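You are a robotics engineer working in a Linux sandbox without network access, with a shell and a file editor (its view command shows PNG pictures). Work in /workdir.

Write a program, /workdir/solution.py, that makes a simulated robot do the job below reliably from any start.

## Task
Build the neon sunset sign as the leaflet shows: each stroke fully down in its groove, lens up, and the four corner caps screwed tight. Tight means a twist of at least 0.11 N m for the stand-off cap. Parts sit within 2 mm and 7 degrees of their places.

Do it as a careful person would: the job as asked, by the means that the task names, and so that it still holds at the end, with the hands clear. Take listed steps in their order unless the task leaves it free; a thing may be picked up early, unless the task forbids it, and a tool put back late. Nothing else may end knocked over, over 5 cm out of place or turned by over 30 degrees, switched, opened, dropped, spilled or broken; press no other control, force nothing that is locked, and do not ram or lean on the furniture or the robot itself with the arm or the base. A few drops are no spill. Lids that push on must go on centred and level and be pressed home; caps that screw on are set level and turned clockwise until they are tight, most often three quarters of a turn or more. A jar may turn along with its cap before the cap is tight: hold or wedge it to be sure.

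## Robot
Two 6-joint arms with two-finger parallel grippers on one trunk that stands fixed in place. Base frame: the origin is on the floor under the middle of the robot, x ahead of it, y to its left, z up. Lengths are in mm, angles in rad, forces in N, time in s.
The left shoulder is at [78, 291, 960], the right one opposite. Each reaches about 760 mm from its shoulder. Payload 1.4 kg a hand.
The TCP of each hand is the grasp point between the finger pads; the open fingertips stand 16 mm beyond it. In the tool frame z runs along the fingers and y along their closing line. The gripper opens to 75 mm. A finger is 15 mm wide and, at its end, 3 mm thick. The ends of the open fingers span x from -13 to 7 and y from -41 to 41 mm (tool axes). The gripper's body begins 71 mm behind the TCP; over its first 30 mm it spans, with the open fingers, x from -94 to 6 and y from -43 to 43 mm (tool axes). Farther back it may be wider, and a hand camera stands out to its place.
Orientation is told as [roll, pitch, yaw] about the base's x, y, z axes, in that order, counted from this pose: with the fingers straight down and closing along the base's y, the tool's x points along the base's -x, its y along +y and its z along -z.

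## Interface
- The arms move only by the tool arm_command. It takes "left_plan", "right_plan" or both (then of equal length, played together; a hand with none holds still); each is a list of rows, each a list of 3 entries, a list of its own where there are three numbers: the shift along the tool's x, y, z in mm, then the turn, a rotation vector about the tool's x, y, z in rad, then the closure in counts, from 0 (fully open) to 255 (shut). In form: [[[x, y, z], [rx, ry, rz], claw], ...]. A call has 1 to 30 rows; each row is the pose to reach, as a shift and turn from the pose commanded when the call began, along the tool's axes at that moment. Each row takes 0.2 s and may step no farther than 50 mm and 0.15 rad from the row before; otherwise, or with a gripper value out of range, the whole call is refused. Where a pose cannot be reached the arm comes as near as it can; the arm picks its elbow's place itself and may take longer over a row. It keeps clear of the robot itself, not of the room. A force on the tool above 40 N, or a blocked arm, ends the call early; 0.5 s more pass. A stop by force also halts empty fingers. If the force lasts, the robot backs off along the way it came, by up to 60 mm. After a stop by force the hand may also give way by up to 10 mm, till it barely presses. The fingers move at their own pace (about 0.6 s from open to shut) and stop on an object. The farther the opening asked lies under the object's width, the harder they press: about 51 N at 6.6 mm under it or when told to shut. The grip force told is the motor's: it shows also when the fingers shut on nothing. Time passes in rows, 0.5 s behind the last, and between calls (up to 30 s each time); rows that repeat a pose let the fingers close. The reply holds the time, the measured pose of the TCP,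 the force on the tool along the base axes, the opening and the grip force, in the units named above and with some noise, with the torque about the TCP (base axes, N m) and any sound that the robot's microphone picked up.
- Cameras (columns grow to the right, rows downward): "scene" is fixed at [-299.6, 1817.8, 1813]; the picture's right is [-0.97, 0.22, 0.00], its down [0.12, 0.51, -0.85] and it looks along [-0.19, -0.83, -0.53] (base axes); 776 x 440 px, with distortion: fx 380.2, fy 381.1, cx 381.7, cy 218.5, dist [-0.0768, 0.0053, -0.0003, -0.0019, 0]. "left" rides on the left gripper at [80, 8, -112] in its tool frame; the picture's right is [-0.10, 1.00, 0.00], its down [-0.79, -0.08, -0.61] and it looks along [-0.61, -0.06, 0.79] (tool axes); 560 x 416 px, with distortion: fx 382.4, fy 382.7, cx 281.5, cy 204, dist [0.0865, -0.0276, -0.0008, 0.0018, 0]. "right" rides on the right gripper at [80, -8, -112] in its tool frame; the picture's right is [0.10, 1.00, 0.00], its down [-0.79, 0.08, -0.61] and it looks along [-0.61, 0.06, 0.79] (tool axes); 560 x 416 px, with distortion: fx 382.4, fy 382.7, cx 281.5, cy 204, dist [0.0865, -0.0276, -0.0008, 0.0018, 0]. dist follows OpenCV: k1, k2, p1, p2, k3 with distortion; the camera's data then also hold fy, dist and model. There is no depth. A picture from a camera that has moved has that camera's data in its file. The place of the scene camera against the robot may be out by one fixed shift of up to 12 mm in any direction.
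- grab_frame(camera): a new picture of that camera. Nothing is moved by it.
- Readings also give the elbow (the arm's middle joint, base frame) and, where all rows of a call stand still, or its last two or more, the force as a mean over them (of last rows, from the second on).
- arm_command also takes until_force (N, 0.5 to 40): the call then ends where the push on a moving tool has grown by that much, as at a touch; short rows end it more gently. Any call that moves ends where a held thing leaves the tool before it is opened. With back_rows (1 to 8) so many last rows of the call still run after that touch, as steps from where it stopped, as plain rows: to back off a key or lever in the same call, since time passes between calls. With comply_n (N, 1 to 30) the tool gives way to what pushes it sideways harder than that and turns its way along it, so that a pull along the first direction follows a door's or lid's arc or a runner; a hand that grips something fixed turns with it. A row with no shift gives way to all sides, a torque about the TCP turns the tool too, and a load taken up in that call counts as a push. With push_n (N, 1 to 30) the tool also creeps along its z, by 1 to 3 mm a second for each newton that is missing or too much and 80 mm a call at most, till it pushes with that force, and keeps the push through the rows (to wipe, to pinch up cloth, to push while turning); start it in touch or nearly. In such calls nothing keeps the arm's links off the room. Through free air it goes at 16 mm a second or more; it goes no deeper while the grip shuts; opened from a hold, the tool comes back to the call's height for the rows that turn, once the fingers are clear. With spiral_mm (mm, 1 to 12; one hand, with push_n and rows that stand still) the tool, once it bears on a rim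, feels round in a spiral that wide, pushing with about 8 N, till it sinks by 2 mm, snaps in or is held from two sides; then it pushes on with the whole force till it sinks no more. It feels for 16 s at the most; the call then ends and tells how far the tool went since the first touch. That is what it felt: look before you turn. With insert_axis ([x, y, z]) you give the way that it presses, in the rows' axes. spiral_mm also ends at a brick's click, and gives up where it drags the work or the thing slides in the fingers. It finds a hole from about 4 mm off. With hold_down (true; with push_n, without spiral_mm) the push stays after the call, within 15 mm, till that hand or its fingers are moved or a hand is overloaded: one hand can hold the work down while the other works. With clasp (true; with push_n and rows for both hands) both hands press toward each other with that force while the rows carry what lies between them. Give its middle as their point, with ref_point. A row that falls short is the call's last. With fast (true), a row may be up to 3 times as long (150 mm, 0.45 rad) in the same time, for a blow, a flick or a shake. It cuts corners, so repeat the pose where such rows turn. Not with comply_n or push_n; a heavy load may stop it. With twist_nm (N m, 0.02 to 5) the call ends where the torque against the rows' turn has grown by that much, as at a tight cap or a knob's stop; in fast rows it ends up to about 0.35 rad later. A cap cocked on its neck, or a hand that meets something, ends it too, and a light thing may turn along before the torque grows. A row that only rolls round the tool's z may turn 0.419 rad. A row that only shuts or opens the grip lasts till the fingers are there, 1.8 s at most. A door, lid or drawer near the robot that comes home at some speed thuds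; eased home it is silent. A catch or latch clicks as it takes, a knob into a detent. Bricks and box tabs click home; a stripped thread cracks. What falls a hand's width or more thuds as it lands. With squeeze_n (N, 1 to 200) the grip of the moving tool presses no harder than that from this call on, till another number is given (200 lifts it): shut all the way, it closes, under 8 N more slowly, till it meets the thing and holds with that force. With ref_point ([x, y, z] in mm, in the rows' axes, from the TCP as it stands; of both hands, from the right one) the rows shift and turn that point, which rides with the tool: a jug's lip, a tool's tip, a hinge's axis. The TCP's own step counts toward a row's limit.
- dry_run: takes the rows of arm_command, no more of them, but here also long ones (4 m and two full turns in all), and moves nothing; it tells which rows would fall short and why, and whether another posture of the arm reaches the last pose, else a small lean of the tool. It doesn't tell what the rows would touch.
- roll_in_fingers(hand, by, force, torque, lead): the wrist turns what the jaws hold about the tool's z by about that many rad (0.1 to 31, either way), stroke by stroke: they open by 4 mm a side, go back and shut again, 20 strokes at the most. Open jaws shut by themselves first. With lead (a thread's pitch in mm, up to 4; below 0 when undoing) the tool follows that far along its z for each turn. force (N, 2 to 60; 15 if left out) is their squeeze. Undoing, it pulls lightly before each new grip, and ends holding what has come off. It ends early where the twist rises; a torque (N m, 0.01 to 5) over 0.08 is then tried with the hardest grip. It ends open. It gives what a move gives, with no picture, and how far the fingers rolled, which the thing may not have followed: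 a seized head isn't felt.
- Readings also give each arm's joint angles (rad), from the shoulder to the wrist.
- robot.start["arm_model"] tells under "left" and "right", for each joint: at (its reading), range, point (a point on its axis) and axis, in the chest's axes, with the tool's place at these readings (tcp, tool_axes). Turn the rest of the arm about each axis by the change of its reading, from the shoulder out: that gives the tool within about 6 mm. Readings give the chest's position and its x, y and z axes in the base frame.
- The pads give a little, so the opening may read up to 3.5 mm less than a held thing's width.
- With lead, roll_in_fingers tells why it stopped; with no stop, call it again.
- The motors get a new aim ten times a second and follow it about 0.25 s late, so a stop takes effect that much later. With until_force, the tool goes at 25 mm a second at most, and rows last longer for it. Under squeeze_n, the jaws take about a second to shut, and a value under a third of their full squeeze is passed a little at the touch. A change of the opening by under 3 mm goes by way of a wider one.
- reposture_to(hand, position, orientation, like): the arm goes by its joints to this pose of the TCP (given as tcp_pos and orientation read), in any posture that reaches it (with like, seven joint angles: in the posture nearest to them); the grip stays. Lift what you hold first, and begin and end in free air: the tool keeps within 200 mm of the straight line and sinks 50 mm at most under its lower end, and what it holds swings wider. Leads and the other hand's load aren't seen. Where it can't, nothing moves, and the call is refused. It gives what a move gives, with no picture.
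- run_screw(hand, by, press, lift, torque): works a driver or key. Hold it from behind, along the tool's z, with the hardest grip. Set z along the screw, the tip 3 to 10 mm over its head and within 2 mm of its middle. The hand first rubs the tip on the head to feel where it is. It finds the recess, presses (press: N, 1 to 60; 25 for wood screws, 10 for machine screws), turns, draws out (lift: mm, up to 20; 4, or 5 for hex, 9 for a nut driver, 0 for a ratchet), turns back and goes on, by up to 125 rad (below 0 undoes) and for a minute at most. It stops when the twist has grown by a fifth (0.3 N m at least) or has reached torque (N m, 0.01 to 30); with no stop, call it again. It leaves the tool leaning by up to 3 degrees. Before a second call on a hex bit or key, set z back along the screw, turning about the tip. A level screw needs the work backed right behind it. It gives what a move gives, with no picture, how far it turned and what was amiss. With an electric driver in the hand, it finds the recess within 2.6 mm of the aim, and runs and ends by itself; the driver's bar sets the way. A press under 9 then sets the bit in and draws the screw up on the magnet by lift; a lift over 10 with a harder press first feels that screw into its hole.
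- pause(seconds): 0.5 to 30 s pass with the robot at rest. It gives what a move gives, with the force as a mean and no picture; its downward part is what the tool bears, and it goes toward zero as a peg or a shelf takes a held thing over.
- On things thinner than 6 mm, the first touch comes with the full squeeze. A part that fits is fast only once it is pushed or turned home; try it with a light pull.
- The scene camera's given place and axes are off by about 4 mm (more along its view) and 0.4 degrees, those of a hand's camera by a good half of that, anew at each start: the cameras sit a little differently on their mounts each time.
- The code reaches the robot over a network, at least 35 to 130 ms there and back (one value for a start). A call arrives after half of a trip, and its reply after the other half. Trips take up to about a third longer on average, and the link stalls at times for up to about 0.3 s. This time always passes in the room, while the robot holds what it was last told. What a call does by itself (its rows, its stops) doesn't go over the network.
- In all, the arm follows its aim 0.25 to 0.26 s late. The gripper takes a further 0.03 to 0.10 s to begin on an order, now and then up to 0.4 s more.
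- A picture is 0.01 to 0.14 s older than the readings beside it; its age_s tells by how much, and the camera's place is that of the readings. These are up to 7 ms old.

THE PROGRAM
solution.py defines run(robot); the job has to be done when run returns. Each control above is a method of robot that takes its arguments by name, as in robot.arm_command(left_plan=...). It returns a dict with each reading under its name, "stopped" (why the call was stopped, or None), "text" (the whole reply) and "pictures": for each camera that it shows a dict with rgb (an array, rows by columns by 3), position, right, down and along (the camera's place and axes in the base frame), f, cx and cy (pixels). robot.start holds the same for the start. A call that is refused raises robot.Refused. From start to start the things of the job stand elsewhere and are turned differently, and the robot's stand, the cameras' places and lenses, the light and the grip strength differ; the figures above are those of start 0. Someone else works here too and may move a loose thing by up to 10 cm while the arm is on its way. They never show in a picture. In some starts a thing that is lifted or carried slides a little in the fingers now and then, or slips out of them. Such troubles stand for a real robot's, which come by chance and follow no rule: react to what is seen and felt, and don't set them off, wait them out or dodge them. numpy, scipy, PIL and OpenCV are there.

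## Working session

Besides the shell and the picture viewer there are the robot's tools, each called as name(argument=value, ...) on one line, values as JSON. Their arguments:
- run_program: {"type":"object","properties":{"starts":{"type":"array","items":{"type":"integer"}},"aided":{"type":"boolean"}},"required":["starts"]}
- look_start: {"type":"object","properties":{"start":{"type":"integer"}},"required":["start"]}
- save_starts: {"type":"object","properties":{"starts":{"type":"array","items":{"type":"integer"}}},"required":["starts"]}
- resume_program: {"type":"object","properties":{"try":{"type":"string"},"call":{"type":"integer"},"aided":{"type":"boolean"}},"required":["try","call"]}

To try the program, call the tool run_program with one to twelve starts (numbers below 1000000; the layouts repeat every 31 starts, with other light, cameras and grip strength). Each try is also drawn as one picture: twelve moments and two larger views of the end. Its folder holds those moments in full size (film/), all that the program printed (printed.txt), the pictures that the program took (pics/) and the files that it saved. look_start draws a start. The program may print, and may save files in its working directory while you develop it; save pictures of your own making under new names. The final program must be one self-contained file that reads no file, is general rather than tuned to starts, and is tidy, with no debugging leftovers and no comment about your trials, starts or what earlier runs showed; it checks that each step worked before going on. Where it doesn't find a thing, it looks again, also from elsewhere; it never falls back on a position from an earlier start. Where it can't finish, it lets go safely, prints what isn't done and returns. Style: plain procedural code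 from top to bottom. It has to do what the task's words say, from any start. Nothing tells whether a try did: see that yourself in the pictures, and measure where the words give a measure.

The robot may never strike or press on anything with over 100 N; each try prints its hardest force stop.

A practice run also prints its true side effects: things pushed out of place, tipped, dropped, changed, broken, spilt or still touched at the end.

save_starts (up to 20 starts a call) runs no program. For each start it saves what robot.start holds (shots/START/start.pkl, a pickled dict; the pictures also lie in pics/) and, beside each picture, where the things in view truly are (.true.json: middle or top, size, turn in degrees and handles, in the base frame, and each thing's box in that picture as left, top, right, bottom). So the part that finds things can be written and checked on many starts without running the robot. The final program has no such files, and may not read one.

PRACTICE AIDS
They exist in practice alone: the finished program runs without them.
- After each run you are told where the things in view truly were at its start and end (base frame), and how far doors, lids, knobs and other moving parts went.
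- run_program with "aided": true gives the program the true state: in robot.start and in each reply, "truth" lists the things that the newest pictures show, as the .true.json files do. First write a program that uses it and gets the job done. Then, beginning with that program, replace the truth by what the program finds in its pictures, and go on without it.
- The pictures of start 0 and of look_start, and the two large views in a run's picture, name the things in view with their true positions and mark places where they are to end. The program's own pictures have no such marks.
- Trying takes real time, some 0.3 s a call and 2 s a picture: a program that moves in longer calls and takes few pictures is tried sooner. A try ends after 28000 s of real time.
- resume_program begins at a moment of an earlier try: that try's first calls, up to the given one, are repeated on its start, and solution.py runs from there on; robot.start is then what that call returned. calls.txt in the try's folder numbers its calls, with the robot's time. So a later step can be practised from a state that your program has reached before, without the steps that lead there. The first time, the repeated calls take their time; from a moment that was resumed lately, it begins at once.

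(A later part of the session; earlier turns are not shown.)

```bash
cd /workdir/dev; cat src/p7_a_look.py src/p7_b_handle.py
```

```text
# ---------------------------------------------------------------- looking again

def known(kind):
    return [thing for thing in WORLD['things'] if thing['kind'] == kind]


def forget(thing):
    WORLD['things'] = things_but(thing)


def nearer_hand(point):
    return min(HANDS, key=lambda hand: norm(point - SHOULDER[hand]))


def visit(hand, T):
    """A view from this pose, with the other arm out of the way."""
    park(OTHER[hand])
    travel(hand, T, SHUT)
    return look(hand)


def views_of(point, distance, first=None):
    """Views of a point, one after the other, from ever other sides."""
    first = first or nearer_hand(point)
    for hand, roll, tilt in ((first, 0, 0), (first, 60, 10), (OTHER[first], 0, 10), (first, -60, 10)):
        T = view_pose(hand, point, distance, roll * SIDE[hand], tilt)
        if T is not None:
            yield visit(hand, T)


def close_views(hand, T, degrees):
    """Close views of a thing at the pose T from about these directions in its frame, then from farther off."""
    maps, poses = height_maps(), []
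    for off in np.radians([0, 25, -25, 50, -50]):
        for yaw in yaw_of(T) + np.radians(degrees) + off:
            for tilt in np.radians([15, 25, 33]):
                at = tool_pose(T[:3, 3] + [-12 * math.cos(yaw), -12 * math.sin(yaw), 62], yaw, tilt)
                if ease(hand, at) > 0.03 and clearance(maps, at, hand_points(hand, 50)) > 15:
                    poses.append((3 * abs(off) + norm(turn_of(inverse(tool(hand)) @ at)), yaw, at))
                    break
    while poses:
        _, yaw, at = min(poses, key=lambda entry: entry[0])
        poses = [entry for entry in poses if abs(wrap(entry[1] - yaw)) > 0.6]
        park(OTHER[hand])
        travel(hand, at, claw_for(50))
        yield look(hand)
    yield from views_of(T[:3, 3], 220)


def loose_pixels(view):
    """The free pixels less those of the strokes and caps that are in place."""
    board, mask = WORLD['board'], view['free'].copy()
    for groove in WORLD['filled']:
        mask[silhouette(view, GROOVES[groove][0], board @ seat_of(groove), 3) > 0] = 0
    for stud in WORLD['capped']:
        mask[silhouette(view, 'cap', pose(stud_place(stud) + [0, 0, 2]), 5) > 0] = 0
    return mask


def without_grooves(view, mask):
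    """A mask less the empty grooves, whose floors look like white strokes."""
    mask = mask.copy()
    for groove, (kind, *_) in enumerate(GROOVES):
        pixels = project(view, apply(WORLD['board'] @ seat_of(groove), MESHES[kind][:, [1, 9]] + [0, 0, 1]))
        if groove not in WORLD['filled'] and at_pixels(view['free'], pixels).any():
            cv2.polylines(mask, [np.int32(pixels[:, 0]), np.int32(pixels[:, 1])], False, 0, 3)
            cv2.fillPoly(mask, [np.int32(np.vstack([pixels[:, 0], pixels[::-1, 1]]))], 0)
    return mask


def inspect_cap(thing):
    """Looks at a cap from several sides, and tells it as it stands, or as it lies with its hole at one end."""
    upright, lying, rounds, for_flip = thing['pose'], thing['pose'], [], 0.0
    middle = box_points((-4, 0, CAP_RADIUS - 4), (4, 0, CAP_RADIUS + 4), 0.5)
    for _, view in zip(range(4), close_views(nearer_hand(lying[:3, 3]), lying, range(0, 360, 90))):
        points, fit = shine_near(view, upright, CAP_HEIGHT), lying_cap_fit(view, lying)
        if points is not None and fit:
            upright, lying = pose((*points.mean(0)[:2], upright[2, 3])), fit['pose']
            rounds.append(roundness(points))
            facing = unit((view['camera'] - lying)[:3, 3]) @ lying[:3, 1]
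            face = project(view, apply(lying, middle + [0, np.sign(facing) * CAP_HEIGHT / 2, 0]))
            for_flip += facing * (abs(facing) > 0.35) * (min(at_pixels(colour_mask(view, 'white'), face).mean(), 0.3) - 0.12)
            log('  inspect', rounds[-1], fit['share'], facing, at_pixels(colour_mask(view, 'white'), face).mean(), lying[:3, 3], math.degrees(yaw_of(lying)), true_near(lying[:3, 3]))  #DBG
        if len(rounds) == 2 and min(rounds) > 0.935:
            break
    if rounds and np.mean(rounds) < 0.913:
        return new_thing('fallen cap', lying @ flat_pose(0, 0, 0, math.pi * (for_flip > 0)), thing['askew'])
    return new_thing('cap', upright, thing['askew'])


def take_in(view, kind):
    """Notes a thing of this kind that the view shows and that isn't known yet; True if there is one."""
    mask, beside_board = loose_pixels(view), off_board(view)
    loose = dict(view, free=without_grooves(view, mask) if COLOUR_OF[kind] == 'white' else mask)
    kinds = [other for other, colour in COLOUR_OF.items() if colour == COLOUR_OF[kind]]
    wanted = [other for other in kinds if other.split()[-1] == kind.split()[-1]]
    fits = (find_things(loose, kinds, TABLE_Z, lambda place: on_open_table(place) and beside_board(place))
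            + find_things(loose, kinds, BOARD_Z, lambda place: not beside_board(place)))
    log('  take_in', kind, [(f['kind'], f['pose'][:3, 3].round().tolist(), round(float(f['score']), 2)) for f in fits])  #DBG
    new = [fit for fit in fits if fit['kind'] in wanted and fit['score'] > 0.42
           and all(norm((fit['pose'] - thing['pose'])[:2, 3]) > 13 for other in wanted for thing in known(other))]
    if new:
        fit = max(new, key=lambda fit: fit['score'])
        on_board = fit['pose'][2, 3] > TABLE_Z + 15
        thing = new_thing(fit['kind'], levelled(fit['pose'], BOARD_Z if on_board else TABLE_Z), on_board)
        WORLD['things'].append(inspect_cap(thing) if 'cap' in wanted else thing)
    return bool(new)


def search(kind, near):
    """Looks for a missing thing, first near a place and then all over the table."""
    log('SEARCH', kind, near)  #DBG
    if any(take_in(view, kind) for view in views_of(near, 270)):
        return True
    locate_board()
    WORLD['searches'] += 1
    aside = (0, 0, 0, 9 * (WORLD['searches'] % 3 - 1), 0)
    poses = [(hand, within_reach(hand, mirrored_pose(hand, *np.add(spot, aside)))) for hand in HANDS for spot in SURVEY]
    poses.sort(key=lambda entry: (entry[0] != nearer_hand(near), norm(entry[1][:2, 3] - near[:2]) // 150))
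    return any(take_in(visit(hand, T), kind) for hand, T in poses)


def see_board(view, near, hidden=0):
    """Measures where the board lies as this hand sees it in this posture; False if it isn't seen."""
    board, about = WORLD['board'], pose((near[0], near[1], BOARD_Z))
    view = dict(view, free=view['free'] & (1 - hidden))
    fit = fit_board(view, inverse(view['camera']) @ board,
                    stiffness=stiffness_about(board, about, (3, 3, 1.0, 0.004, 0.004, 0.02)))
    if fit:  #DBG
        d = inverse(about) @ view['camera'] @ fit['relative'] @ inverse(board) @ about  #DBG
        log('  board', d[:3, 3], np.degrees(turn_of(d)), fit['hits'], fit['share'])  #DBG
    if not fit or fit['hits'] < 30 or fit['share'] < 0.52:
        return False
    WORLD['board'] = view['camera'] @ fit['relative']
    return True


def see_stud(view, stud):
    """Shifts the board's place so that a bare stud is where it shows, bright on the dark board."""
    T, run = WORLD['board'] @ pose((*STUDS[stud], 0)), np.arange(-24, 25) / 4
    body, about = (silhouette(view, 'stud', T, margin) for margin in (0, 4))
    ground = np.zeros(body.shape, np.uint8)
    fill_hull(ground, project(view, apply(WORLD['board'], np.c_[(BOARD_HALF - 4) * np.sign(STUDS), np.zeros(4)])))
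    ground &= view['free'] & (1 - held_pixels(view))
    shifts = np.dstack([*np.meshgrid(run, run), np.zeros((len(run),) * 2)]).reshape(-1, 3)
    middle = apply(T, (0, 0, STUD_HEIGHT / 2))
    moves = project(view, middle + shifts) - project(view, middle)
    pixels, inside = np.argwhere(about)[:, ::-1], body[about > 0] > 0
    dark = at_pixels(ground, pixels)
    if dark.sum() < 50:
        return
    shade = view['smooth'][..., :2].sum(2)
    bright = np.float32(ground * (np.clip(5 * (shade / np.median(shade[about & ground > 0][~inside[dark]]) - 1.1), 0, 1) - 0.5))
    scores = sample(bright, pixels + moves[:, None]) @ (2.0 * inside - 1) / (0.5 * len(pixels))
    log('  stud', stud, shifts[scores.argmax()] @ WORLD['board'][:3, :3], scores.max())  #DBG
    if scores.max() > 0.45:
        WORLD['board'] = shifted(WORLD['board'], shifts[scores.argmax()])


def locate_board(hand=None):
    """Finds the board anew, from views of the whole of it; False if it isn't found."""
    board = WORLD['board']
    for count, view in enumerate(views_of(board[:3, 3], 280, hand)):
        view = dict(view, free=view['free'] & (1 - held_pixels(view)))
        fit = search_board(view, board[:2, 3], 135, yaw_of(board) + np.radians(np.arange(-45, 46, 3)) * (1 + count // 2))
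        T = fit and view['camera'] @ fit['relative']
        log('  locate', fit and (fit['hits'], round(float(fit['share']), 2), T[:3, 3].round(1).tolist(), round(math.degrees(yaw_of(T)), 1), round(lean_of(T), 1)), true_board())  #DBG
        if fit and fit['hits'] > 130 and abs(T[2, 3] - BOARD_Z) < 8 and lean_of(T) < 3:
            WORLD['board'] = levelled(T, BOARD_Z)
            return True
    return False


# ---------------------------------------------------------------- picking up and putting down

def holding(hand):
    held = ARM[hand]['held']
    return held is not None and -4.5 < ARM[hand]['width'] - GRASPS[held['kind']]['width'][held['grasp']] < 3


def held_pose(hand):
    return tool(hand) @ ARM[hand]['held']['grip']


def held_pixels(view):
    held = ARM[view['hand']]['held']
    return silhouette(view, held['kind'], held_pose(view['hand']), 4) if held else 0


def close_spread(thing):
    return np.diag(1 / np.square([30, 30, 1.5 if thing['askew'] else 0.7, 0.003, 0.003, 0.001 if thing['kind'] == 'cap' else 1.0]))


def refit(view, thing, reaches=(10, 7, 5, 3, 2)):
    """Corrects a thing's pose from close by; False if it isn't there as it was thought to be."""
    kind, T = thing['kind'], thing['pose']
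    fit = lying_cap_fit(view, T) if kind == 'fallen cap' else fit_thing(view, kind, T, close_spread(thing), reaches)
    if fit:  #DBG
        log('  refit', kind, (fit['pose'] - T)[:3, 3], math.degrees(wrap(yaw_of(fit['pose']) - yaw_of(T))), fit.get('hits'), fit['share'], fit.get('miss'))  #DBG
    if not fit or fit['share'] < 0.35:
        return thing['askew'] and overlap(view, kind, T)[0] > 0.35
    if COLOUR_OF[kind] == 'yellow' and fit['miss'] > 0.6 and not thing['askew']:
        rival = ray_fit(view, 'fallen ray' if kind == 'ray' else 'ray', fit['pose'], close_spread(thing))
        if rival and rival['miss'] < fit['miss'] - 0.2:
            return False
    thing['pose'] = fit['pose']
    return True


WALLS = {kind: stroke_mesh(kind, np.array([(side, z) for side in (4, -4) for z in (4, 6, 8, 10, 11)]), 0.5).reshape(-1, 3)
         for kind in LINES}


def squared_up(kind, grip, width):
    """A thing's pose in the tool's frame once the closing pads have turned and centred it."""
    if kind not in WALLS:
        return shifted(grip, (0, -grip[1, 3], 0))
    for _ in range(2):
        x, y, z = apply(grip, WALLS[kind]).T
        touched = (z < TIP[2]) & (x < FINGER[0, 1]) & (x > np.interp(-z, -FINGER[:, 0], FINGER[:, 2])) & (np.abs(y) < width / 2 + 8)
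        if touched.sum() > 3:
            points = np.c_[x, y, z][touched]
            turns = [turned(np.eye(4), angle * grip[:3, 2], points.mean(0)) for angle in np.radians(np.arange(-12, 12.1, 0.25))]
            turn = min(turns, key=lambda turn: np.ptp(apply(turn, points)[:, 1]))
            across = apply(turn, points)[:, 1]
            grip = shifted(turn @ grip, (0, -(across.max() + across.min()) / 2, 0))
    return grip


def see_grip(view):
    """Measures how the held thing lies in the fingers; False if it has slid there too far for that."""
    held, at = ARM[view['hand']]['held'], true_pose(view['hand'], view['joints'])
    if held['kind'] not in CREASES:
        return True
    T, pads, mesh = at @ held['taken'], at @ pose(TIP), MESHES[held['kind']]
    firm, slid = (fit_thing(view, held['kind'], T, stiffness_about(T, pads, spread), reaches) for spread, reaches in (
        ((0.2, 0.2, 0.03, 0.001, 0.001, 0.002), (5, 3, 2, 2)), ((1, 0.2, 0.3, 0.001, 0.02, 0.002), (12, 9, 6, 4, 3, 2, 2))))
    log('  grip', *[fit and ((inverse(at) @ fit['pose'] - held['taken'])[:3, 3].round(1).tolist(), round(float(fit['share']), 2), round(float(fit['miss']), 2)) for fit in (firm, slid)])  #DBG
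    if (slid and slid['miss'] < min(firm['miss'] - 0.35 if firm else 1.0, 1.0)
            and norm(apply(slid['pose'], mesh) - apply(T, mesh)).mean() > 2.2):
        held['grip'] = held['taken'] = inverse(at) @ slid['pose']
        log('SLID')  #DBG
    elif slid and held['kind'] == 'cap' and slid['miss'] < min(firm['miss'] if firm else 1.0, 1.0):
        held['grip'] = inverse(at) @ slid['pose']
    elif firm and firm['share'] > 0.4:
        held['grip'] = inverse(at) @ firm['pose']
    inner = cv2.erode(silhouette(view, held['kind'], at @ held['grip']), np.ones((3, 3), np.uint8)) & view['free']
    shown = (inner & colour_mask(view, COLOUR_OF[held['kind']])).sum() / max(inner.sum(), 1)
    log('  shown', shown, held.get('shown'), 'SLIPPED' if shown <= held.get('shown', 0) - 0.35 else '')  #DBG
    return shown > held.setdefault('shown', shown) - 0.35


def let_go(hand, room):
    """Opens the fingers by this much, and wider where there is space for that, and leaves upward."""
    unload(hand)
    maps, width, held = height_maps(), ARM[hand]['width'] + room, ARM[hand]['held']
    if held:
        draw_thing(maps[0], held['kind'], held_pose(hand))
    for _ in range(3):
        width += 3 * (clearance(maps, raised(tool(hand), 4), hand_points(hand, width + 7)) > 0)
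    set_grip(hand, width)
    ARM[hand]['held'] = None
    rise(hand, 38)


def find_dropped(hand):
    """Looks for the thing that this hand has lost."""
    kind, below = ARM[hand]['held']['kind'], apply(tool(hand), TIP) * [1, 1, 0] + [0, 0, TABLE_Z + 15]
    log('DROPPED', kind, below, ARM[hand]['width'])  #DBG
    ARM[hand]['held'] = None
    set_grip(hand, ARM[hand]['width'] + PICK_ROOM)
    rise(hand, 30)
    search(kind, below)


def pick(plan):
    """Takes a thing as planned; False, with what is known brought up to date, where that fails."""
    hand, thing, grasp = plan['hand'], plan['thing'], plan['grasp']
    kind, (degrees, wider, _) = thing['kind'], SKEWS[plan['skew']]
    table, hold = GRASPS[kind], skewed(kind, grasp, degrees)
    opening = table['width'][grasp] + PICK_ROOM + wider + 6 * thing['askew']
    park(OTHER[hand])
    travel(hand, within_reach(hand, raised(thing['pose'] @ hold, 40)), claw_for(opening))
    for height, reaches, allowed in ((40, (10, 7, 5, 3, 2), 12), (15, (6, 4, 3, 2), 5)):
        if height < 40:
            settle(hand, raised(thing['pose'] @ hold, height), 3, 5, 0.03, 2)
        view, expected = look(hand), thing['pose']
        if not refit(view, thing, reaches):
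            forget(thing)
            if not take_in(view, kind):
                search(kind, expected[:3, 3])
            return False
        if norm((thing['pose'] - expected)[:3, 3]) > allowed or abs(wrap(yaw_of(thing['pose']) - yaw_of(expected))) > 0.25:
            return False
    goal = thing['pose'] @ hold
    if settle(hand, goal, 2.2, 1.2, 0.025) or norm(miss_of(hand, goal)[0] * [1, 1, 1.6]) < 4.5:
        set_grip(hand, 0, squeeze_n=200)
    grip = squared_up(kind, inverse(tool(hand)) @ goal @ inverse(table['pose'][grasp]), table['width'][grasp])
    ARM[hand]['held'] = dict(thing, grasp=grasp, grip=grip, taken=grip)
    log('closed', ARM[hand]['width'], WORLD['reply'][hand + '_grasp_force'], 'level', thing['pose'][2, 3], 'miss', miss_of(hand, goal)[0])  #DBG
    if not holding(hand) or miss_of(hand, goal)[0][2] < -3.8:
        blame(thing, hand, grasp)
        let_go(hand, max(4, opening - ARM[hand]['width']))
        return False
    forget(thing)
    see_grip(look(hand))
    return True


def carry(hand, T):
    """Brings the held thing to the pose T; False, after a search for it, if it is lost on the way."""
    park(OTHER[hand])
    for _ in range(2):
        if travel(hand, within_reach(hand, T @ inverse(ARM[hand]['held']['grip']))) or not holding(hand):
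            break
    if not holding(hand):
        find_dropped(hand)
    return holding(hand)


def put_down(hand, place):
    """Sets the held thing down on the table."""
    held = ARM[hand]['held']
    if not carry(hand, raised(place, 9)):
        return
    see_grip(look(hand))
    goal, lag = place @ inverse(held['grip']), lag_of(hand)
    drive(hand, [pushing(hand, raised(goal, height), apply(goal, TIP), (0, 0, -force), lag)
                 for height, force in ((5, 0), (2, 0), (-1, 0.5), (-3, 1.2), (-3, 1.2))])
    log('DOWN', held['kind'], (held_pose(hand) - place)[:3, 3])  #DBG
    thing = dict(new_thing(held['kind'], levelled(held_pose(hand), TABLE_Z)), moves=held['moves'] + 1, troubles=held['troubles'])
    let_go(hand, PICK_ROOM)
    WORLD['things'].append(thing)


def set_aside(hand, onward=None):
    """Puts the held thing on a free place, from where it can be taken by a grasp of low onward cost."""
    held = ARM[hand]['held']
    grasps = np.arange(len(GRASPS[held['kind']]['cost']))
    first = {other: np.where((grasps == held['grasp']) & (other == hand), 0, np.inf) for other in HANDS}
    plan = staging_plan(held, first, onward or any_grasp(held['kind'])) or staging_plan(held, first, first)
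    put_down(hand, plan['place'] if plan else held['pose'])


def move_away(thing, avoid):
    """Takes a thing to a place outside of an area of the map; False if no way to do that is seen."""
    maps = height_maps()
    picks = {hand: pick_costs(hand, thing, maps) for hand in HANDS}
    plan = staging_plan(thing, {hand: picks[hand][0] for hand in HANDS}, any_grasp(thing['kind']), avoid)
    log('AWAY', thing['kind'], thing['pose'][:2, 3], plan and plan['place'][:2, 3])  #DBG
    if plan and pick(dict(plan, thing=thing, skew=picks[plan['hand']][1][plan['grasp']])):
        put_down(plan['hand'], plan['place'])
    return plan is not None


def can_pick(thing, maps):
    return any(np.isfinite(pick_costs(hand, thing, maps)[0]).any() for hand in HANDS)


# ---------------------------------------------------------------- getting at what lies too far off or too close to others

# The jib serves as a rake.  This is its corner, with x along its long side and its foot turned back toward y.
HOOK = flat_pose(*-LINE_MIDDLES['jib'], 0, math.atan2(*-LINES['jib'][0][::-1]))
# The steps of a pull with it, in its own frame; the hand rises as it comes in.
RAKE_STROKE = 70.0
RAKE_STEPS = np.array([HOOK @ pose((-RAKE_STROKE * share, 0, 0), (0, 0.25 * share, 0)) @ inverse(HOOK)
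                       for share in np.linspace(0.1, 1, 10)])


def outline_of(thing):
    return apply(thing['pose'], MESHES[thing['kind']][::2, ::5].reshape(-1, 3))


def gap_to_board(boards, points):
    """How far some points lie outside of the board at these poses, at the least."""
    local = (points - boards[..., None, :3, 3]) @ boards[..., :3, :2]
    return (np.abs(local) - BOARD_HALF).max(-1).min(-1)


def raking_ways(hand, thing, maps):
    """For each grasp of the jib the cost of hooking it behind a thing, and the jib's pose for that."""
    table, line = GRASPS['jib'], apply(thing['pose'], MESHES[thing['kind']].mean(1)) * [1, 1, 0]
    costs, places = np.full(len(table['cost']), np.inf), np.zeros(table['pose'].shape)
    middle, points = line.mean(0), line[2:-2:max(2, len(line) // 8)] if len(line) > 8 else line[:1]
    outward = (middle - SHOULDER[hand])[:2]
    if (thing['kind'] == 'jib' or any(GROOVES[groove][0] == 'jib' for groove in WORLD['filled'])
            or norm(outward) < 600 or hand != nearer_hand(middle)):
        return costs, places
    # With the hook raised a little the hand leans more, and so reaches farther.
    hooks, awkward = map(np.array, zip(*[
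        (pose((0, 0, max(3, 1.5 + 72 * lean)), (0, 0, math.atan2(outward[1], outward[0]) + turn))
         @ pose((0.67 * aside + short, -aside, 0), (0, -lean, 0)) @ inverse(HOOK),
         aside / 30 + abs(short - 18) / 20 + abs(turn) + 25 * lean)
        for turn in np.radians(range(-30, 31, 10)) for aside in range(14, 31, 4)
        for short in (12, 15, 18, 23, 30) for lean in (0, 0.035, 0.07)]))
    poses = np.concatenate([shifted(hooks, point + [0, 0, TABLE_Z]) for point in points])
    penalties = np.concatenate([awkward + norm(point - middle) / 15 for point in points])
    outline = stroke_mesh('jib', np.array([[8.0, 0], [4, 0], [0, 0], [-4, 0], [-8, 0]])).reshape(-1, 3)
    free = clearance(maps[:1] * 2, poses, (outline, outline[:1] + [0, 0, 4])) > 1
    poses, penalties, holds = poses[free], penalties[free], inverse(HOOK) @ table['pose']
    for grasp in np.nonzero(((holds @ [*TIP, 1])[:, 0] < -50) & (holds[:, 0, 2] > 0.5) & free.any())[0]:
        best = np.argsort(penalties + reach_costs(hand, poses @ table['pose'][grasp]))[:600]
        start, later = (pose_costs(hand, poses[best] @ step @ table['pose'][grasp], np.full(len(best), 12), maps)
                        for step in (np.eye(4), RAKE_STEPS[2]))
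        total = penalties[best] + start + 0.1 * later
        costs[grasp], places[grasp] = total.min(), poses[best[total.argmin()]]
    return costs, places


def rake(thing):
    """Draws a thing nearer, with the loose jib for a hook; False where that can't be done."""
    def finish(hand, _):
        return raking_ways(hand, thing, height_maps(things_but(*known('jib'))))[0] - 3

    hand = nearer_hand(thing['pose'][:3, 3])
    pull = RAKE_STROKE * unit((SHOULDER[hand] - thing['pose'][:3, 3]) * [1, 1, 0])
    if gap_to_board(WORLD['board'], outline_of(thing) + pull) < 0 or not np.isfinite(finish(hand, None)).any():
        return False
    if fetch('jib', finish) is None:
        return False
    held, seen = ARM[hand]['held'], thing['pose']
    place = raking_ways(hand, thing, height_maps())[1][held['grasp']]
    log('RAKE', thing['kind'], seen[:2, 3], place[:3, 3], lean_of(place))  #DBG
    if carry(hand, raised(place, 24)):
        view = look(hand)
        see_grip(view)
        if refit(dict(view, free=view['free'] & (1 - held_pixels(view))), thing):
            place, hold = shifted(place, (thing['pose'] - seen)[:3, 3]), inverse(held['grip'])
            settle(hand, within_reach(hand, place @ hold), 3, 2.5, 0.03, 4)
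            look(hand)  #DBG
            if miss_of(hand, place @ hold)[0][2] > -7:
                lag = lag_of(hand)
                drive(hand, [pushing(hand, T, T[:3, 3], np.zeros(3), lag) for T in place @ RAKE_STEPS @ hold])
                look(hand)  #DBG
                drive(hand, [shifted(aim(hand), -0.08 * pull)])
                thing['pose'] = shifted(thing['pose'], 0.8 * pull)
            rise(hand, 35)
        set_aside(hand)
        forget(thing)
        search(thing['kind'], thing['pose'][:3, 3])
    return True


def room_for(thing, maps):
    """Points on a hand that takes a thing in the best way, or else rakes it in; None if neither can be done."""
    kind, ways = thing['kind'], []
    for hand in HANDS:
        costs, skews = pick_costs(hand, thing, maps)
        ways.append((costs.min(), hand, thing['pose'] @ skewed(kind, costs.argmin(), SKEWS[skews[costs.argmin()]][0])))
        costs, places = raking_ways(hand, thing, maps)
        ways.append((100 + costs.min(), hand, places[costs.argmin()] @ GRASPS['jib']['pose'][costs.argmin()]))
    cost, hand, T = min(ways, key=lambda way: way[0])
    return apply(T, np.vstack(hand_points(hand, 44))) if np.isfinite(cost) else None


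def clear_round(thing):
    """Moves away a neighbour that keeps the hands from a thing; False if that wouldn't help."""
    room = room_for(thing, height_maps([thing]))
    if room is None:
        return False
    area = np.zeros(MAP_SHAPE, np.uint8)
    fill_hull(area, cells_of(np.vstack([room[room[:, 2] < thing['pose'][2, 3] + 28], outline_of(thing)])))
    near, avoid = cv2.dilate(area, disc(22)), cv2.dilate(area, disc(60))
    others = [other for other in things_but(thing) if at_pixels(near, cells_of(outline_of(other))).any()]
    others.sort(key=lambda other: not can_pick(thing, height_maps(things_but(other))))
    return any(move_away(other, avoid) for other in others)
```

```bash
cd /workdir/dev; cat src/p7_c_board.py src/p7_d_stroke.py src/p8_main.py
```

```text
# ---------------------------------------------------------------- moving the board

EASY_RADIUS, NEAREST_STUD, STUD_OPENING = 495.0, 275.0, 24.0
STUD_POINTS = np.c_[STUDS, np.zeros(4)]


def hover(hand, goal, claw=None):
    """Brings the held thing, or else the TCP, to goal() and measures the board; the view, or None after a slip."""
    for attempt in range(3):
        WORLD['board'], held = levelled(WORLD['board'], BOARD_Z), ARM[hand]['held']
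        if not held:
            park(OTHER[hand])
            travel(hand, within_reach(hand, goal()), claw)
        elif not carry(hand, goal()):
            return None
        view = look(hand)
        if held and not see_grip(view) and held['moves'] < 3:
            return None
        if see_board(view, goal()[:3, 3], held_pixels(view)) or attempt == 2:
            return view
        locate_board(hand)


def board_distance(A, B):
    """How far the studs lie apart, in the mean, between poses of the board."""
    return norm(STUD_POINTS @ np.swapaxes((A - B)[..., :3, :3], -1, -2) + (A - B)[..., None, :3, 3]).mean(-1)


def board_goal():
    """The best place for the board: its studs in easy reach, and no loose thing shut in by it."""
    board = levelled(WORLD['board'], BOARD_Z)
    boards = np.array([board] + [flat_pose(board[0, 3] + x, board[1, 3] + y, BOARD_Z, yaw_of(board) + yaw)
                                 for x in range(-220, 71, 10) for y in range(-180, 181, 15)
                                 for yaw in np.radians(range(-48, 49, 8))])
    studs = STUD_POINTS @ np.swapaxes(boards[:, :3, :3], 1, 2) + boards[:, None, :3, 3]
    radii = np.minimum(*[norm((studs - SHOULDER[hand])[..., :2]) for hand in HANDS])
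    costs = ((np.maximum(radii - EASY_RADIUS, 0) / 10) ** 1.3).sum(1)
    rim = box_points((*-BOARD_HALF - 16, 0), (*BOARD_HALF + 16, 1), 30)[::2]
    cells = np.rint(cells_of(rim @ np.swapaxes(boards[:, :3, :3], 1, 2) + boards[:, None, :3, 3]))
    fits = at_pixels(WORLD['table'] & (WORLD['fixtures'] <= TABLE_Z), cells).all(1) & (studs[..., 0].min(1) > NEAREST_STUD)
    costs[1:] += np.where(fits, 3 + board_distance(boards, board) / 60, np.inf)[1:]
    for thing in WORLD['things']:
        if not thing['askew']:
            costs[1:] += 0.6 * (gap_to_board(boards, outline_of(thing)) < 34)[1:]
            shut_in = room_for(thing, height_maps([thing])) is None
            room = room_for(thing, height_maps([thing], with_board=False)) if shut_in else None
            if room is not None:
                costs += 25 * (gap_to_board(boards, room[room[:, 2] < BOARD_Z + 22][::3]) < 28)
    return boards[costs.argmin()]


def dragged(board, stud, shift):
    """Where the board comes to lie when one of its studs is drawn by this shift."""
    for _ in range(8):
        lever = np.cross([0, 0, 1], board[:3, :3] @ STUD_POINTS[stud]) / norm(STUDS[stud])
        slide = np.linalg.solve(np.eye(3) + np.outer(lever, lever), shift / 8)
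        board = flat_pose(*board[:3, 3] + slide, yaw_of(board) + lever @ slide / norm(STUDS[stud]))
    return board


def pull_board(goal):
    """Draws the board by a bare stud toward a pose; False if no pull would bring it nearer."""
    board, maps, table, pulls = levelled(WORLD['board'], BOARD_Z), height_maps(), GRASPS['cap'], []
    for stud in set(range(len(STUDS))) - WORLD['capped']:
        shift = apply(goal, STUD_POINTS[stud]) - apply(board, STUD_POINTS[stud])
        shift *= min(1, 75 / (norm(shift) + 1e-6))
        gain = board_distance(board, goal) - board_distance(dragged(board, stud, shift), goal)
        holds = shifted(table['pose'], stud_place(stud) - [0, 0, 1.5])
        for hand in HANDS if gain > 4 else ():
            costs = table['cost'] + pose_costs(hand, holds, np.full(len(holds), STUD_OPENING), maps) + pose_costs(
                hand, shifted(holds, shift), np.full(len(holds), 8), (WORLD['fixtures'],) * 2)
            pulls.append((costs.min() - gain / 6, stud, hand, costs.argmin(), shift.tolist()))
    cost, stud, hand, grasp, shift = min(pulls, default=[np.inf] * 5)
    if not np.isfinite(cost):
        return False

    def hold():
        return shifted(table['pose'][grasp], stud_place(stud) - [0, 0, 1.5])

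    log('PULL', stud, hand, np.array(shift), 'tilt', round(math.degrees(TILTS[grasp % len(TILTS)])))  #DBG
    hover(hand, lambda: raised(hold(), 24), claw_for(STUD_OPENING))
    if board_distance(levelled(WORLD['board'], BOARD_Z), board) > 15:
        return True
    settle(hand, hold(), 2.5, 1.8, 0.04, 4)
    lag = lag_of(hand)
    set_grip(hand, 0, squeeze_n=30)
    start = tool(hand)
    if 2 < ARM[hand]['width'] < 9:
        path = [shifted(start, share * np.array(shift)) for share in np.linspace(0, 1, 12)]
        drive(hand, [pushing(hand, T, apply(T, TIP), 4 * unit(np.array(shift)), lag) for T in path])
    log('  pulled', ARM[hand]['width'], apply(tool(hand), TIP) - apply(start, TIP), WORLD['reply'][hand + '_force'])  #DBG
    WORLD['board'] = dragged(board, stud, (apply(tool(hand), TIP) - apply(start, TIP)) * [1, 1, 0])
    log('  foreseen', WORLD['board'][:2, 3], math.degrees(yaw_of(WORLD['board'])))  #DBG
    let_go(hand, STUD_OPENING - 6)
    locate_board(hand)
    return True


def arrange_board():
    """Moves the board where that is needed, having cleared its way; False if it stays where it is."""
    locate_board()
    start, goal = levelled(WORLD['board'], BOARD_Z), board_goal()
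    log('ARRANGE', start[:2, 3], math.degrees(yaw_of(start)), goal[:2, 3], math.degrees(yaw_of(goal)))  #DBG
    if board_distance(start, goal) < 10:
        return False
    boards = np.array([blend(start, goal, share) for share in np.linspace(0, 1, 6)])
    way, stuck = np.max([board_footprint(T, 25) for T in boards], 0), []
    for _ in range(2 * len(WORLD['things'])):
        things = [thing for thing in things_but(*stuck)
                  if gap_to_board(boards, outline_of(thing)).min() < min(32, gap_to_board(start, outline_of(thing)) - 3)]
        if not things:
            break
        if not move_away(things[0], way):
            stuck.append(things[0])
    for _ in range(10):
        if board_distance(levelled(WORLD['board'], BOARD_Z), goal) < 12 or not pull_board(goal):
            break
    return board_distance(levelled(WORLD['board'], BOARD_Z), start) > 8


# ---------------------------------------------------------------- fetching

def fetch(kind, finish):
    """Gets a thing into a hand that can bring it to its goal, at the cost finish(hand, maps); the hand, or None."""
    arranged, righting = False, kind in FALLS
    for _ in range(16):
        if righting and known('fallen ' + kind):
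            righting = stand_up(kind)
            continue
        if not known(kind):
            if kind not in KINDS or not search(kind, WORLD['board'][:3, 3]):
                return None
            continue
        askew = [thing for thing in known(kind) if thing['askew']]
        maps = height_maps(things_but(*askew))
        costs = {hand: finish(hand, maps) for hand in HANDS}
        awkward = min((costs[hand] + GRASPS[kind]['cost']).min() for hand in HANDS) > 7
        plan = plan_for(askew or known(kind), costs)
        log('PLAN', kind, plan and (plan['hand'], round(float(plan['cost']), 1), plan['thing']['pose'][:3, 3].round().tolist(), 'tilt', round(180 - lean_of(GRASPS[kind]['pose'][plan['grasp']])), 'skew', int(plan['skew']), plan['place'][:2, 3].tolist() if 'place' in plan else ''))  #DBG
        if plan is None and any(clear_round(thing) or rake(thing) for thing in known(kind) if not can_pick(thing, maps)):
            continue
        if (plan is None or awkward and not askew) and not arranged:
            arranged = True
            if arrange_board():
                continue
        if plan is None:
            return None
        if pick(plan):
            if 'place' not in plan:
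                return plan['hand']
            put_down(plan['hand'], plan['place'])
    return None


def tell_sides(thing):
    """Looks along a fallen ray, from either end, to tell its lens from its foot."""
    flip, for_flip = flat_pose(0, 0, 0, math.pi), 0.0
    for _, view in zip(range(3), close_views(nearer_hand(thing['pose'][:3, 3]), thing['pose'], (0, 180))):
        fits = [ray_fit(view, 'fallen ray', thing['pose'] @ T, close_spread(thing), (0,)) for T in (np.eye(4), flip)]
        log('  fallen', [fit and round(float(fit['miss']), 2) for fit in fits], true_near(thing['pose'][:3, 3]))  #DBG
        if all(fits) and min(fit['miss'] for fit in fits) < 0.85:
            thing['pose'], for_flip = fits[0]['pose'], for_flip + fits[0]['miss'] - fits[1]['miss']
        if abs(for_flip) > 0.25:
            break
    thing['pose'] = thing['pose'] @ (flip if for_flip > 0 else np.eye(4))


def stand_up(kind):
    """Takes a fallen ray or cap across its width and sets it on its foot; False if it can't be taken."""
    fallen = 'fallen ' + kind
    for thing in known(fallen) if kind == 'ray' else ():
        tell_sides(thing)
    hand = fetch(fallen, lambda hand, maps: GRASPS[fallen]['righting'])
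    if hand is None:
        return not known(fallen)
    held, holds = ARM[hand]['held'], GRASPS[kind]['pose']
    grip = held['grip'] @ FALLS[kind]
    grasp = np.argmin(((holds - inverse(grip))[:, :3, :3] ** 2).sum((1, 2)))
    log('STAND UP', hand, np.degrees(turn_of(grip @ pose() @ holds[grasp])))  #DBG
    # The wrist turns as far as the table lets it; the thing drops through the last few degrees.
    grip[:3, :3] = holds[grasp, :3, :3].T
    ARM[hand]['held'] = dict(new_thing(kind, levelled(held['pose'], TABLE_Z)), grasp=grasp, grip=grip, taken=grip)
    rise(hand, 45)
    set_aside(hand)
    return True


# ---------------------------------------------------------------- setting a stroke in

# Where the lead comes down, along the groove from its end and across it.
TAPS = [(-3, 0), (-3.5, -2.3), (-3.5, 2.3), (-5.5, 0)]
TAP_FORCE, END_FORCE, WAG = 2.5, 2.8, math.radians(1.5)


def press_in(hand, way, slack):
    """From above its groove, taps a stroke's lead in and then lowers the rest; True if it went down to within slack."""
    held, side = ARM[hand]['held'], way['side']
    mouth, end = raised(WORLD['board'] @ way['seat'] @ way['frame'], GROOVE_DEPTH), way['frame'][:3, 3]

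    def lead_place():
        T = inverse(mouth) @ held_pose(hand) @ way['frame']
        return T[:3, 3] - [0, 0, FOOT_HALF_WIDTH * abs(T[2, 1])]

    def step(place, force=(0, 0, 0), share=1.0, yaw=0.0):
        T = led_in(way, place, share, yaw)
        at = T @ inverse(held['grip'])
        return pushing(hand, at, apply(T, end) if share else apply(at, TIP), mouth[:3, :3] @ force, lag)

    def note(tag):  #DBG
        log('  I', tag, lead_place(), np.degrees(turn_of(inverse(mouth) @ held_pose(hand) @ way['frame'])))  #DBG

    rim = 0.0
    for x, y in TAPS:
        y = side * (y - 6 * way['roll'])
        lag = lag_of(hand) if lead_place()[2] > rim + 2 else lag
        drive(hand, [step((x, y, rim + height)) for height in (5, 4, 3.3, 3)])
        note('near')  #DBG
        lag = lag_of(hand)
        drive(hand, [step((x, y, rim + 3 - 6 * share), (0, 0, -TAP_FORCE * share ** 2)) for share in (0.3, 0.6, 0.85, 1)]
              + [step((x, y + side * share, rim - 4), (0, side * share * TAP_FORCE, -TAP_FORCE))
                 for share in (0, 0.5, 1, 1, 0.3)])
        note('tap')  #DBG
        if lead_place()[2] < rim - 2.6:
            break
        rim = max(rim, lead_place()[2] - 0.5)
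        drive(hand, [step((x, y, height)) for height in (rim, rim + 3)])
    else:
        return False
    x, y, floor = lead_place()
    drive(hand, [step((x + share * (0.5 - x), y / 2, floor), (share * END_FORCE, across * side, -1))
                 for share, across in ((0.3, 0.5), (0.7, 1), (1, 0), (1, -1), (1, 0), (1, 1), (1, 0))])
    note('along')  #DBG
    if lead_place()[0] > 6.3 or lead_place()[2] > floor + 1.7:
        return False
    shares = (0.88, 0.76, 0.65, 0.55, 0.46, 0.38, 0.31, 0.25, 0.2, 0.15, 0.11, 0.07, 0.04, 0.02, 0.01, 0.01)
    drive(hand, [step((0.5, 0, floor), (END_FORCE, 1.2 * math.cos(turn), -1.5 - 2 * (1 - share)), share, WAG * math.sin(turn))
                 for share, turn in zip(shares, np.arange(1, 17) * math.pi / 2)])
    note('level')  #DBG
    if norm(lead_place()[:2]) > 9:
        return False
    for wider in (1, 2):
        turns = np.arange(12) * math.pi / 3
        sizes = np.minimum(1, np.minimum(turns + 0.6, turns[-1] - turns) / 2)
        drive(hand, [step((0, 0, floor), (3 * size * math.cos(turn), 3 * size * math.sin(turn), -2.5 - 0.35 * turn), 0,
                          wider * size * WAG * math.sin(1.5 * turn)) for size, turn in zip(sizes, turns)])
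        note('final')  #DBG
        if lead_place()[2] < floor + 1.3:
            break
    return lead_place()[2] < floor + slack and holding(hand)


def seat_offset(view, groove):
    """How far a stroke appears from its seat at the most; None where the view doesn't tell."""
    kind, seat = GROOVES[groove][0], seat_of(groove)
    if not see_board(view, (WORLD['board'] @ seat)[:3, 3], silhouette(view, kind, WORLD['board'] @ seat, 7)):
        return None
    T, line = WORLD['board'] @ seat, MESHES[kind][:, 5]
    fit = fit_thing(view, kind, T, np.diag(1 / np.square([5, 5, 0.02, 0.001, 0.001, 0.2])), (8, 5, 3, 2), sunk=True)
    offset = norm(apply(fit['pose'], line) - apply(T, line)).max() if fit and fit['share'] > 0.3 else np.inf
    log('  offset', groove, offset, fit and (fit['hits'], round(float(fit['share']), 2)), true_near(T[:3, 3]))  #DBG
    return offset


def is_seated(hand, groove):
    """Looks from up to four sides whether a stroke is down in its groove."""
    offsets = []
    for _, view in zip(range(4), close_views(hand, WORLD['board'] @ seat_of(groove), (90, -90))):
        offset = seat_offset(view, groove)
        offsets += [] if offset is None else [offset]
        if offsets and (offsets[0] < 1.4 or len(offsets) > 1 and max(offsets) < 2.0):
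            return True
        if len(offsets) == 3 or len(offsets) == 2 and min(offsets) > 2.5:
            break
    return not offsets or np.median(offsets) < 2.0


def try_groove(hand, groove):
    """Tries the best ways into a groove with the held stroke; True if it is down."""
    ways, costs = ways_into(groove), way_costs(hand, groove, [ARM[hand]['held']['grasp']], height_maps())[:, 0]
    for slack in (1.3, 2.6):
        way = ways[np.argmin(costs)]
        log('WAY', groove, round(math.degrees(yaw_of(way['frame']))), way['side'], round(math.degrees(way['pitch'])), round(math.degrees(way['roll'])), costs.min())  #DBG
        costs[np.argmin(costs)] += 1.2
        if not hover(hand, lambda: led_in(way, (-3, 0, 12))):
            return False
        log('  joints', ARM[hand]['joints'])  #DBG
        if press_in(hand, way, slack):
            return True
        log('NOT DOWN')  #DBG
        unload(hand)
    return False


def give_back(hand, finish):
    """Sets aside a held thing that wouldn't go in, to be taken afresh and in another way."""
    held, maps = ARM[hand]['held'], height_maps()
    blame(held, hand, held['grasp'])
    set_aside(hand, {other: finish(other, maps) + GRASPS[held['kind']]['cost'] + held['troubles'][other] for other in HANDS})


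def note_unseated(groove):
    """Finds a stroke that lies on the board about its groove."""
    log('NOT SEATED', groove)  #DBG
    kind, seat = GROOVES[groove][0], WORLD['board'] @ seat_of(groove)
    WORLD['filled'].discard(groove)
    if not any(take_in(view, kind) for view in views_of(seat[:3, 3], 220)):
        WORLD['things'].append(new_thing(kind, raised(seat, 3), askew=True))


def build_stroke(groove):
    def finish(hand, maps):
        return groove_costs(hand, groove, maps)

    for _ in range(5):
        hand = fetch(GROOVES[groove][0], finish)
        if hand is None:
            return False
        if try_groove(hand, groove):
            let_go(hand, RELEASE_ROOM)
            if is_seated(hand, groove):
                WORLD['filled'].add(groove)
                return True
            note_unseated(groove)
        elif holding(hand):
            give_back(hand, finish)
    return False


def unseated_grooves():
    """Looks over the whole sign once more; the grooves whose strokes are no longer down."""
    doubtful = set(WORLD['filled'])
    for x, y in ((-95, 40), (-70, -60), (70, -60), (80, 30), (0, 50)):
        for view in views_of(apply(WORLD['board'], (x, y, 0)), 210):
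            for groove in sorted(doubtful):
                seat = WORLD['board'] @ seat_of(groove)
                if overlap(view, GROOVES[groove][0], seat)[1] > 0.9 and norm((seat - view['camera'])[:3, 3]) < 270:
                    offset = seat_offset(view, groove)
                    doubtful -= {groove} if offset is not None and offset < 1.2 else set()
            break
    log('DOUBTFUL', sorted(doubtful))  #DBG
    return [groove for groove in sorted(doubtful) if not is_seated(nearer_hand((WORLD['board'] @ seat_of(groove))[:3, 3]), groove)]


# ---------------------------------------------------------------- the job

def rake_in_far_things():
    """While the jib is still loose, draws in what is out of the hands' reach."""
    for _ in range(10):
        far = [thing for thing in WORLD['things'] if not can_pick(thing, height_maps([thing]))]
        if not far or not (any(clear_round(thing) or rake(thing) for thing in far) or arrange_board()):
            return


def mend_strokes():
    """Checks all strokes that are in, and sets those in again that have come up."""
    for groove in unseated_grooves():
        note_unseated(groove)
        build_stroke(groove)


def build_sign():
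    """Does the leaflet's steps in their order, and ends at the first one that can't be done."""
    if not survey():
        return
    arrange_board()
    for groove, (kind, *_) in enumerate(GROOVES):
        log('GROOVE', groove, kind)  #DBG
        if kind == 'jib':
            rake_in_far_things()
        if not build_stroke(groove):
            log('FAILED', groove)  #DBG
            continue  #DBG
            return
    mend_strokes()
    arrange_board()
    for stud in sorted(range(len(STUDS)), key=lambda stud: -stud_place(stud)[0]):
        log('STUD', stud)  #DBG
        build_cap(stud)
    mend_strokes()


def hands_clear():
    for hand in HANDS:
        if holding(hand):
            set_aside(hand)
        park(hand)


def run(robot):
    begin(robot)
    try:  #DBG
        work(robot)  #DBG
    finally:  #DBG
        dump()  #DBG
def work(robot):  #DBG
    for step in (build_sign, hands_clear):
        try:
            step()
        except robot.Refused as refusal:
            print('The robot refused a move:', refusal)
    undone = [f'{kind} (step {groove + 1})' for groove, (kind, *_) in enumerate(GROOVES) if groove not in WORLD['filled']]
    undone += [f'cap {stud + 1}' for stud in range(len(STUDS)) if stud not in WORLD['tight']]
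    print('Not done: ' + ', '.join(undone) if undone else 'The sign is built.')
```

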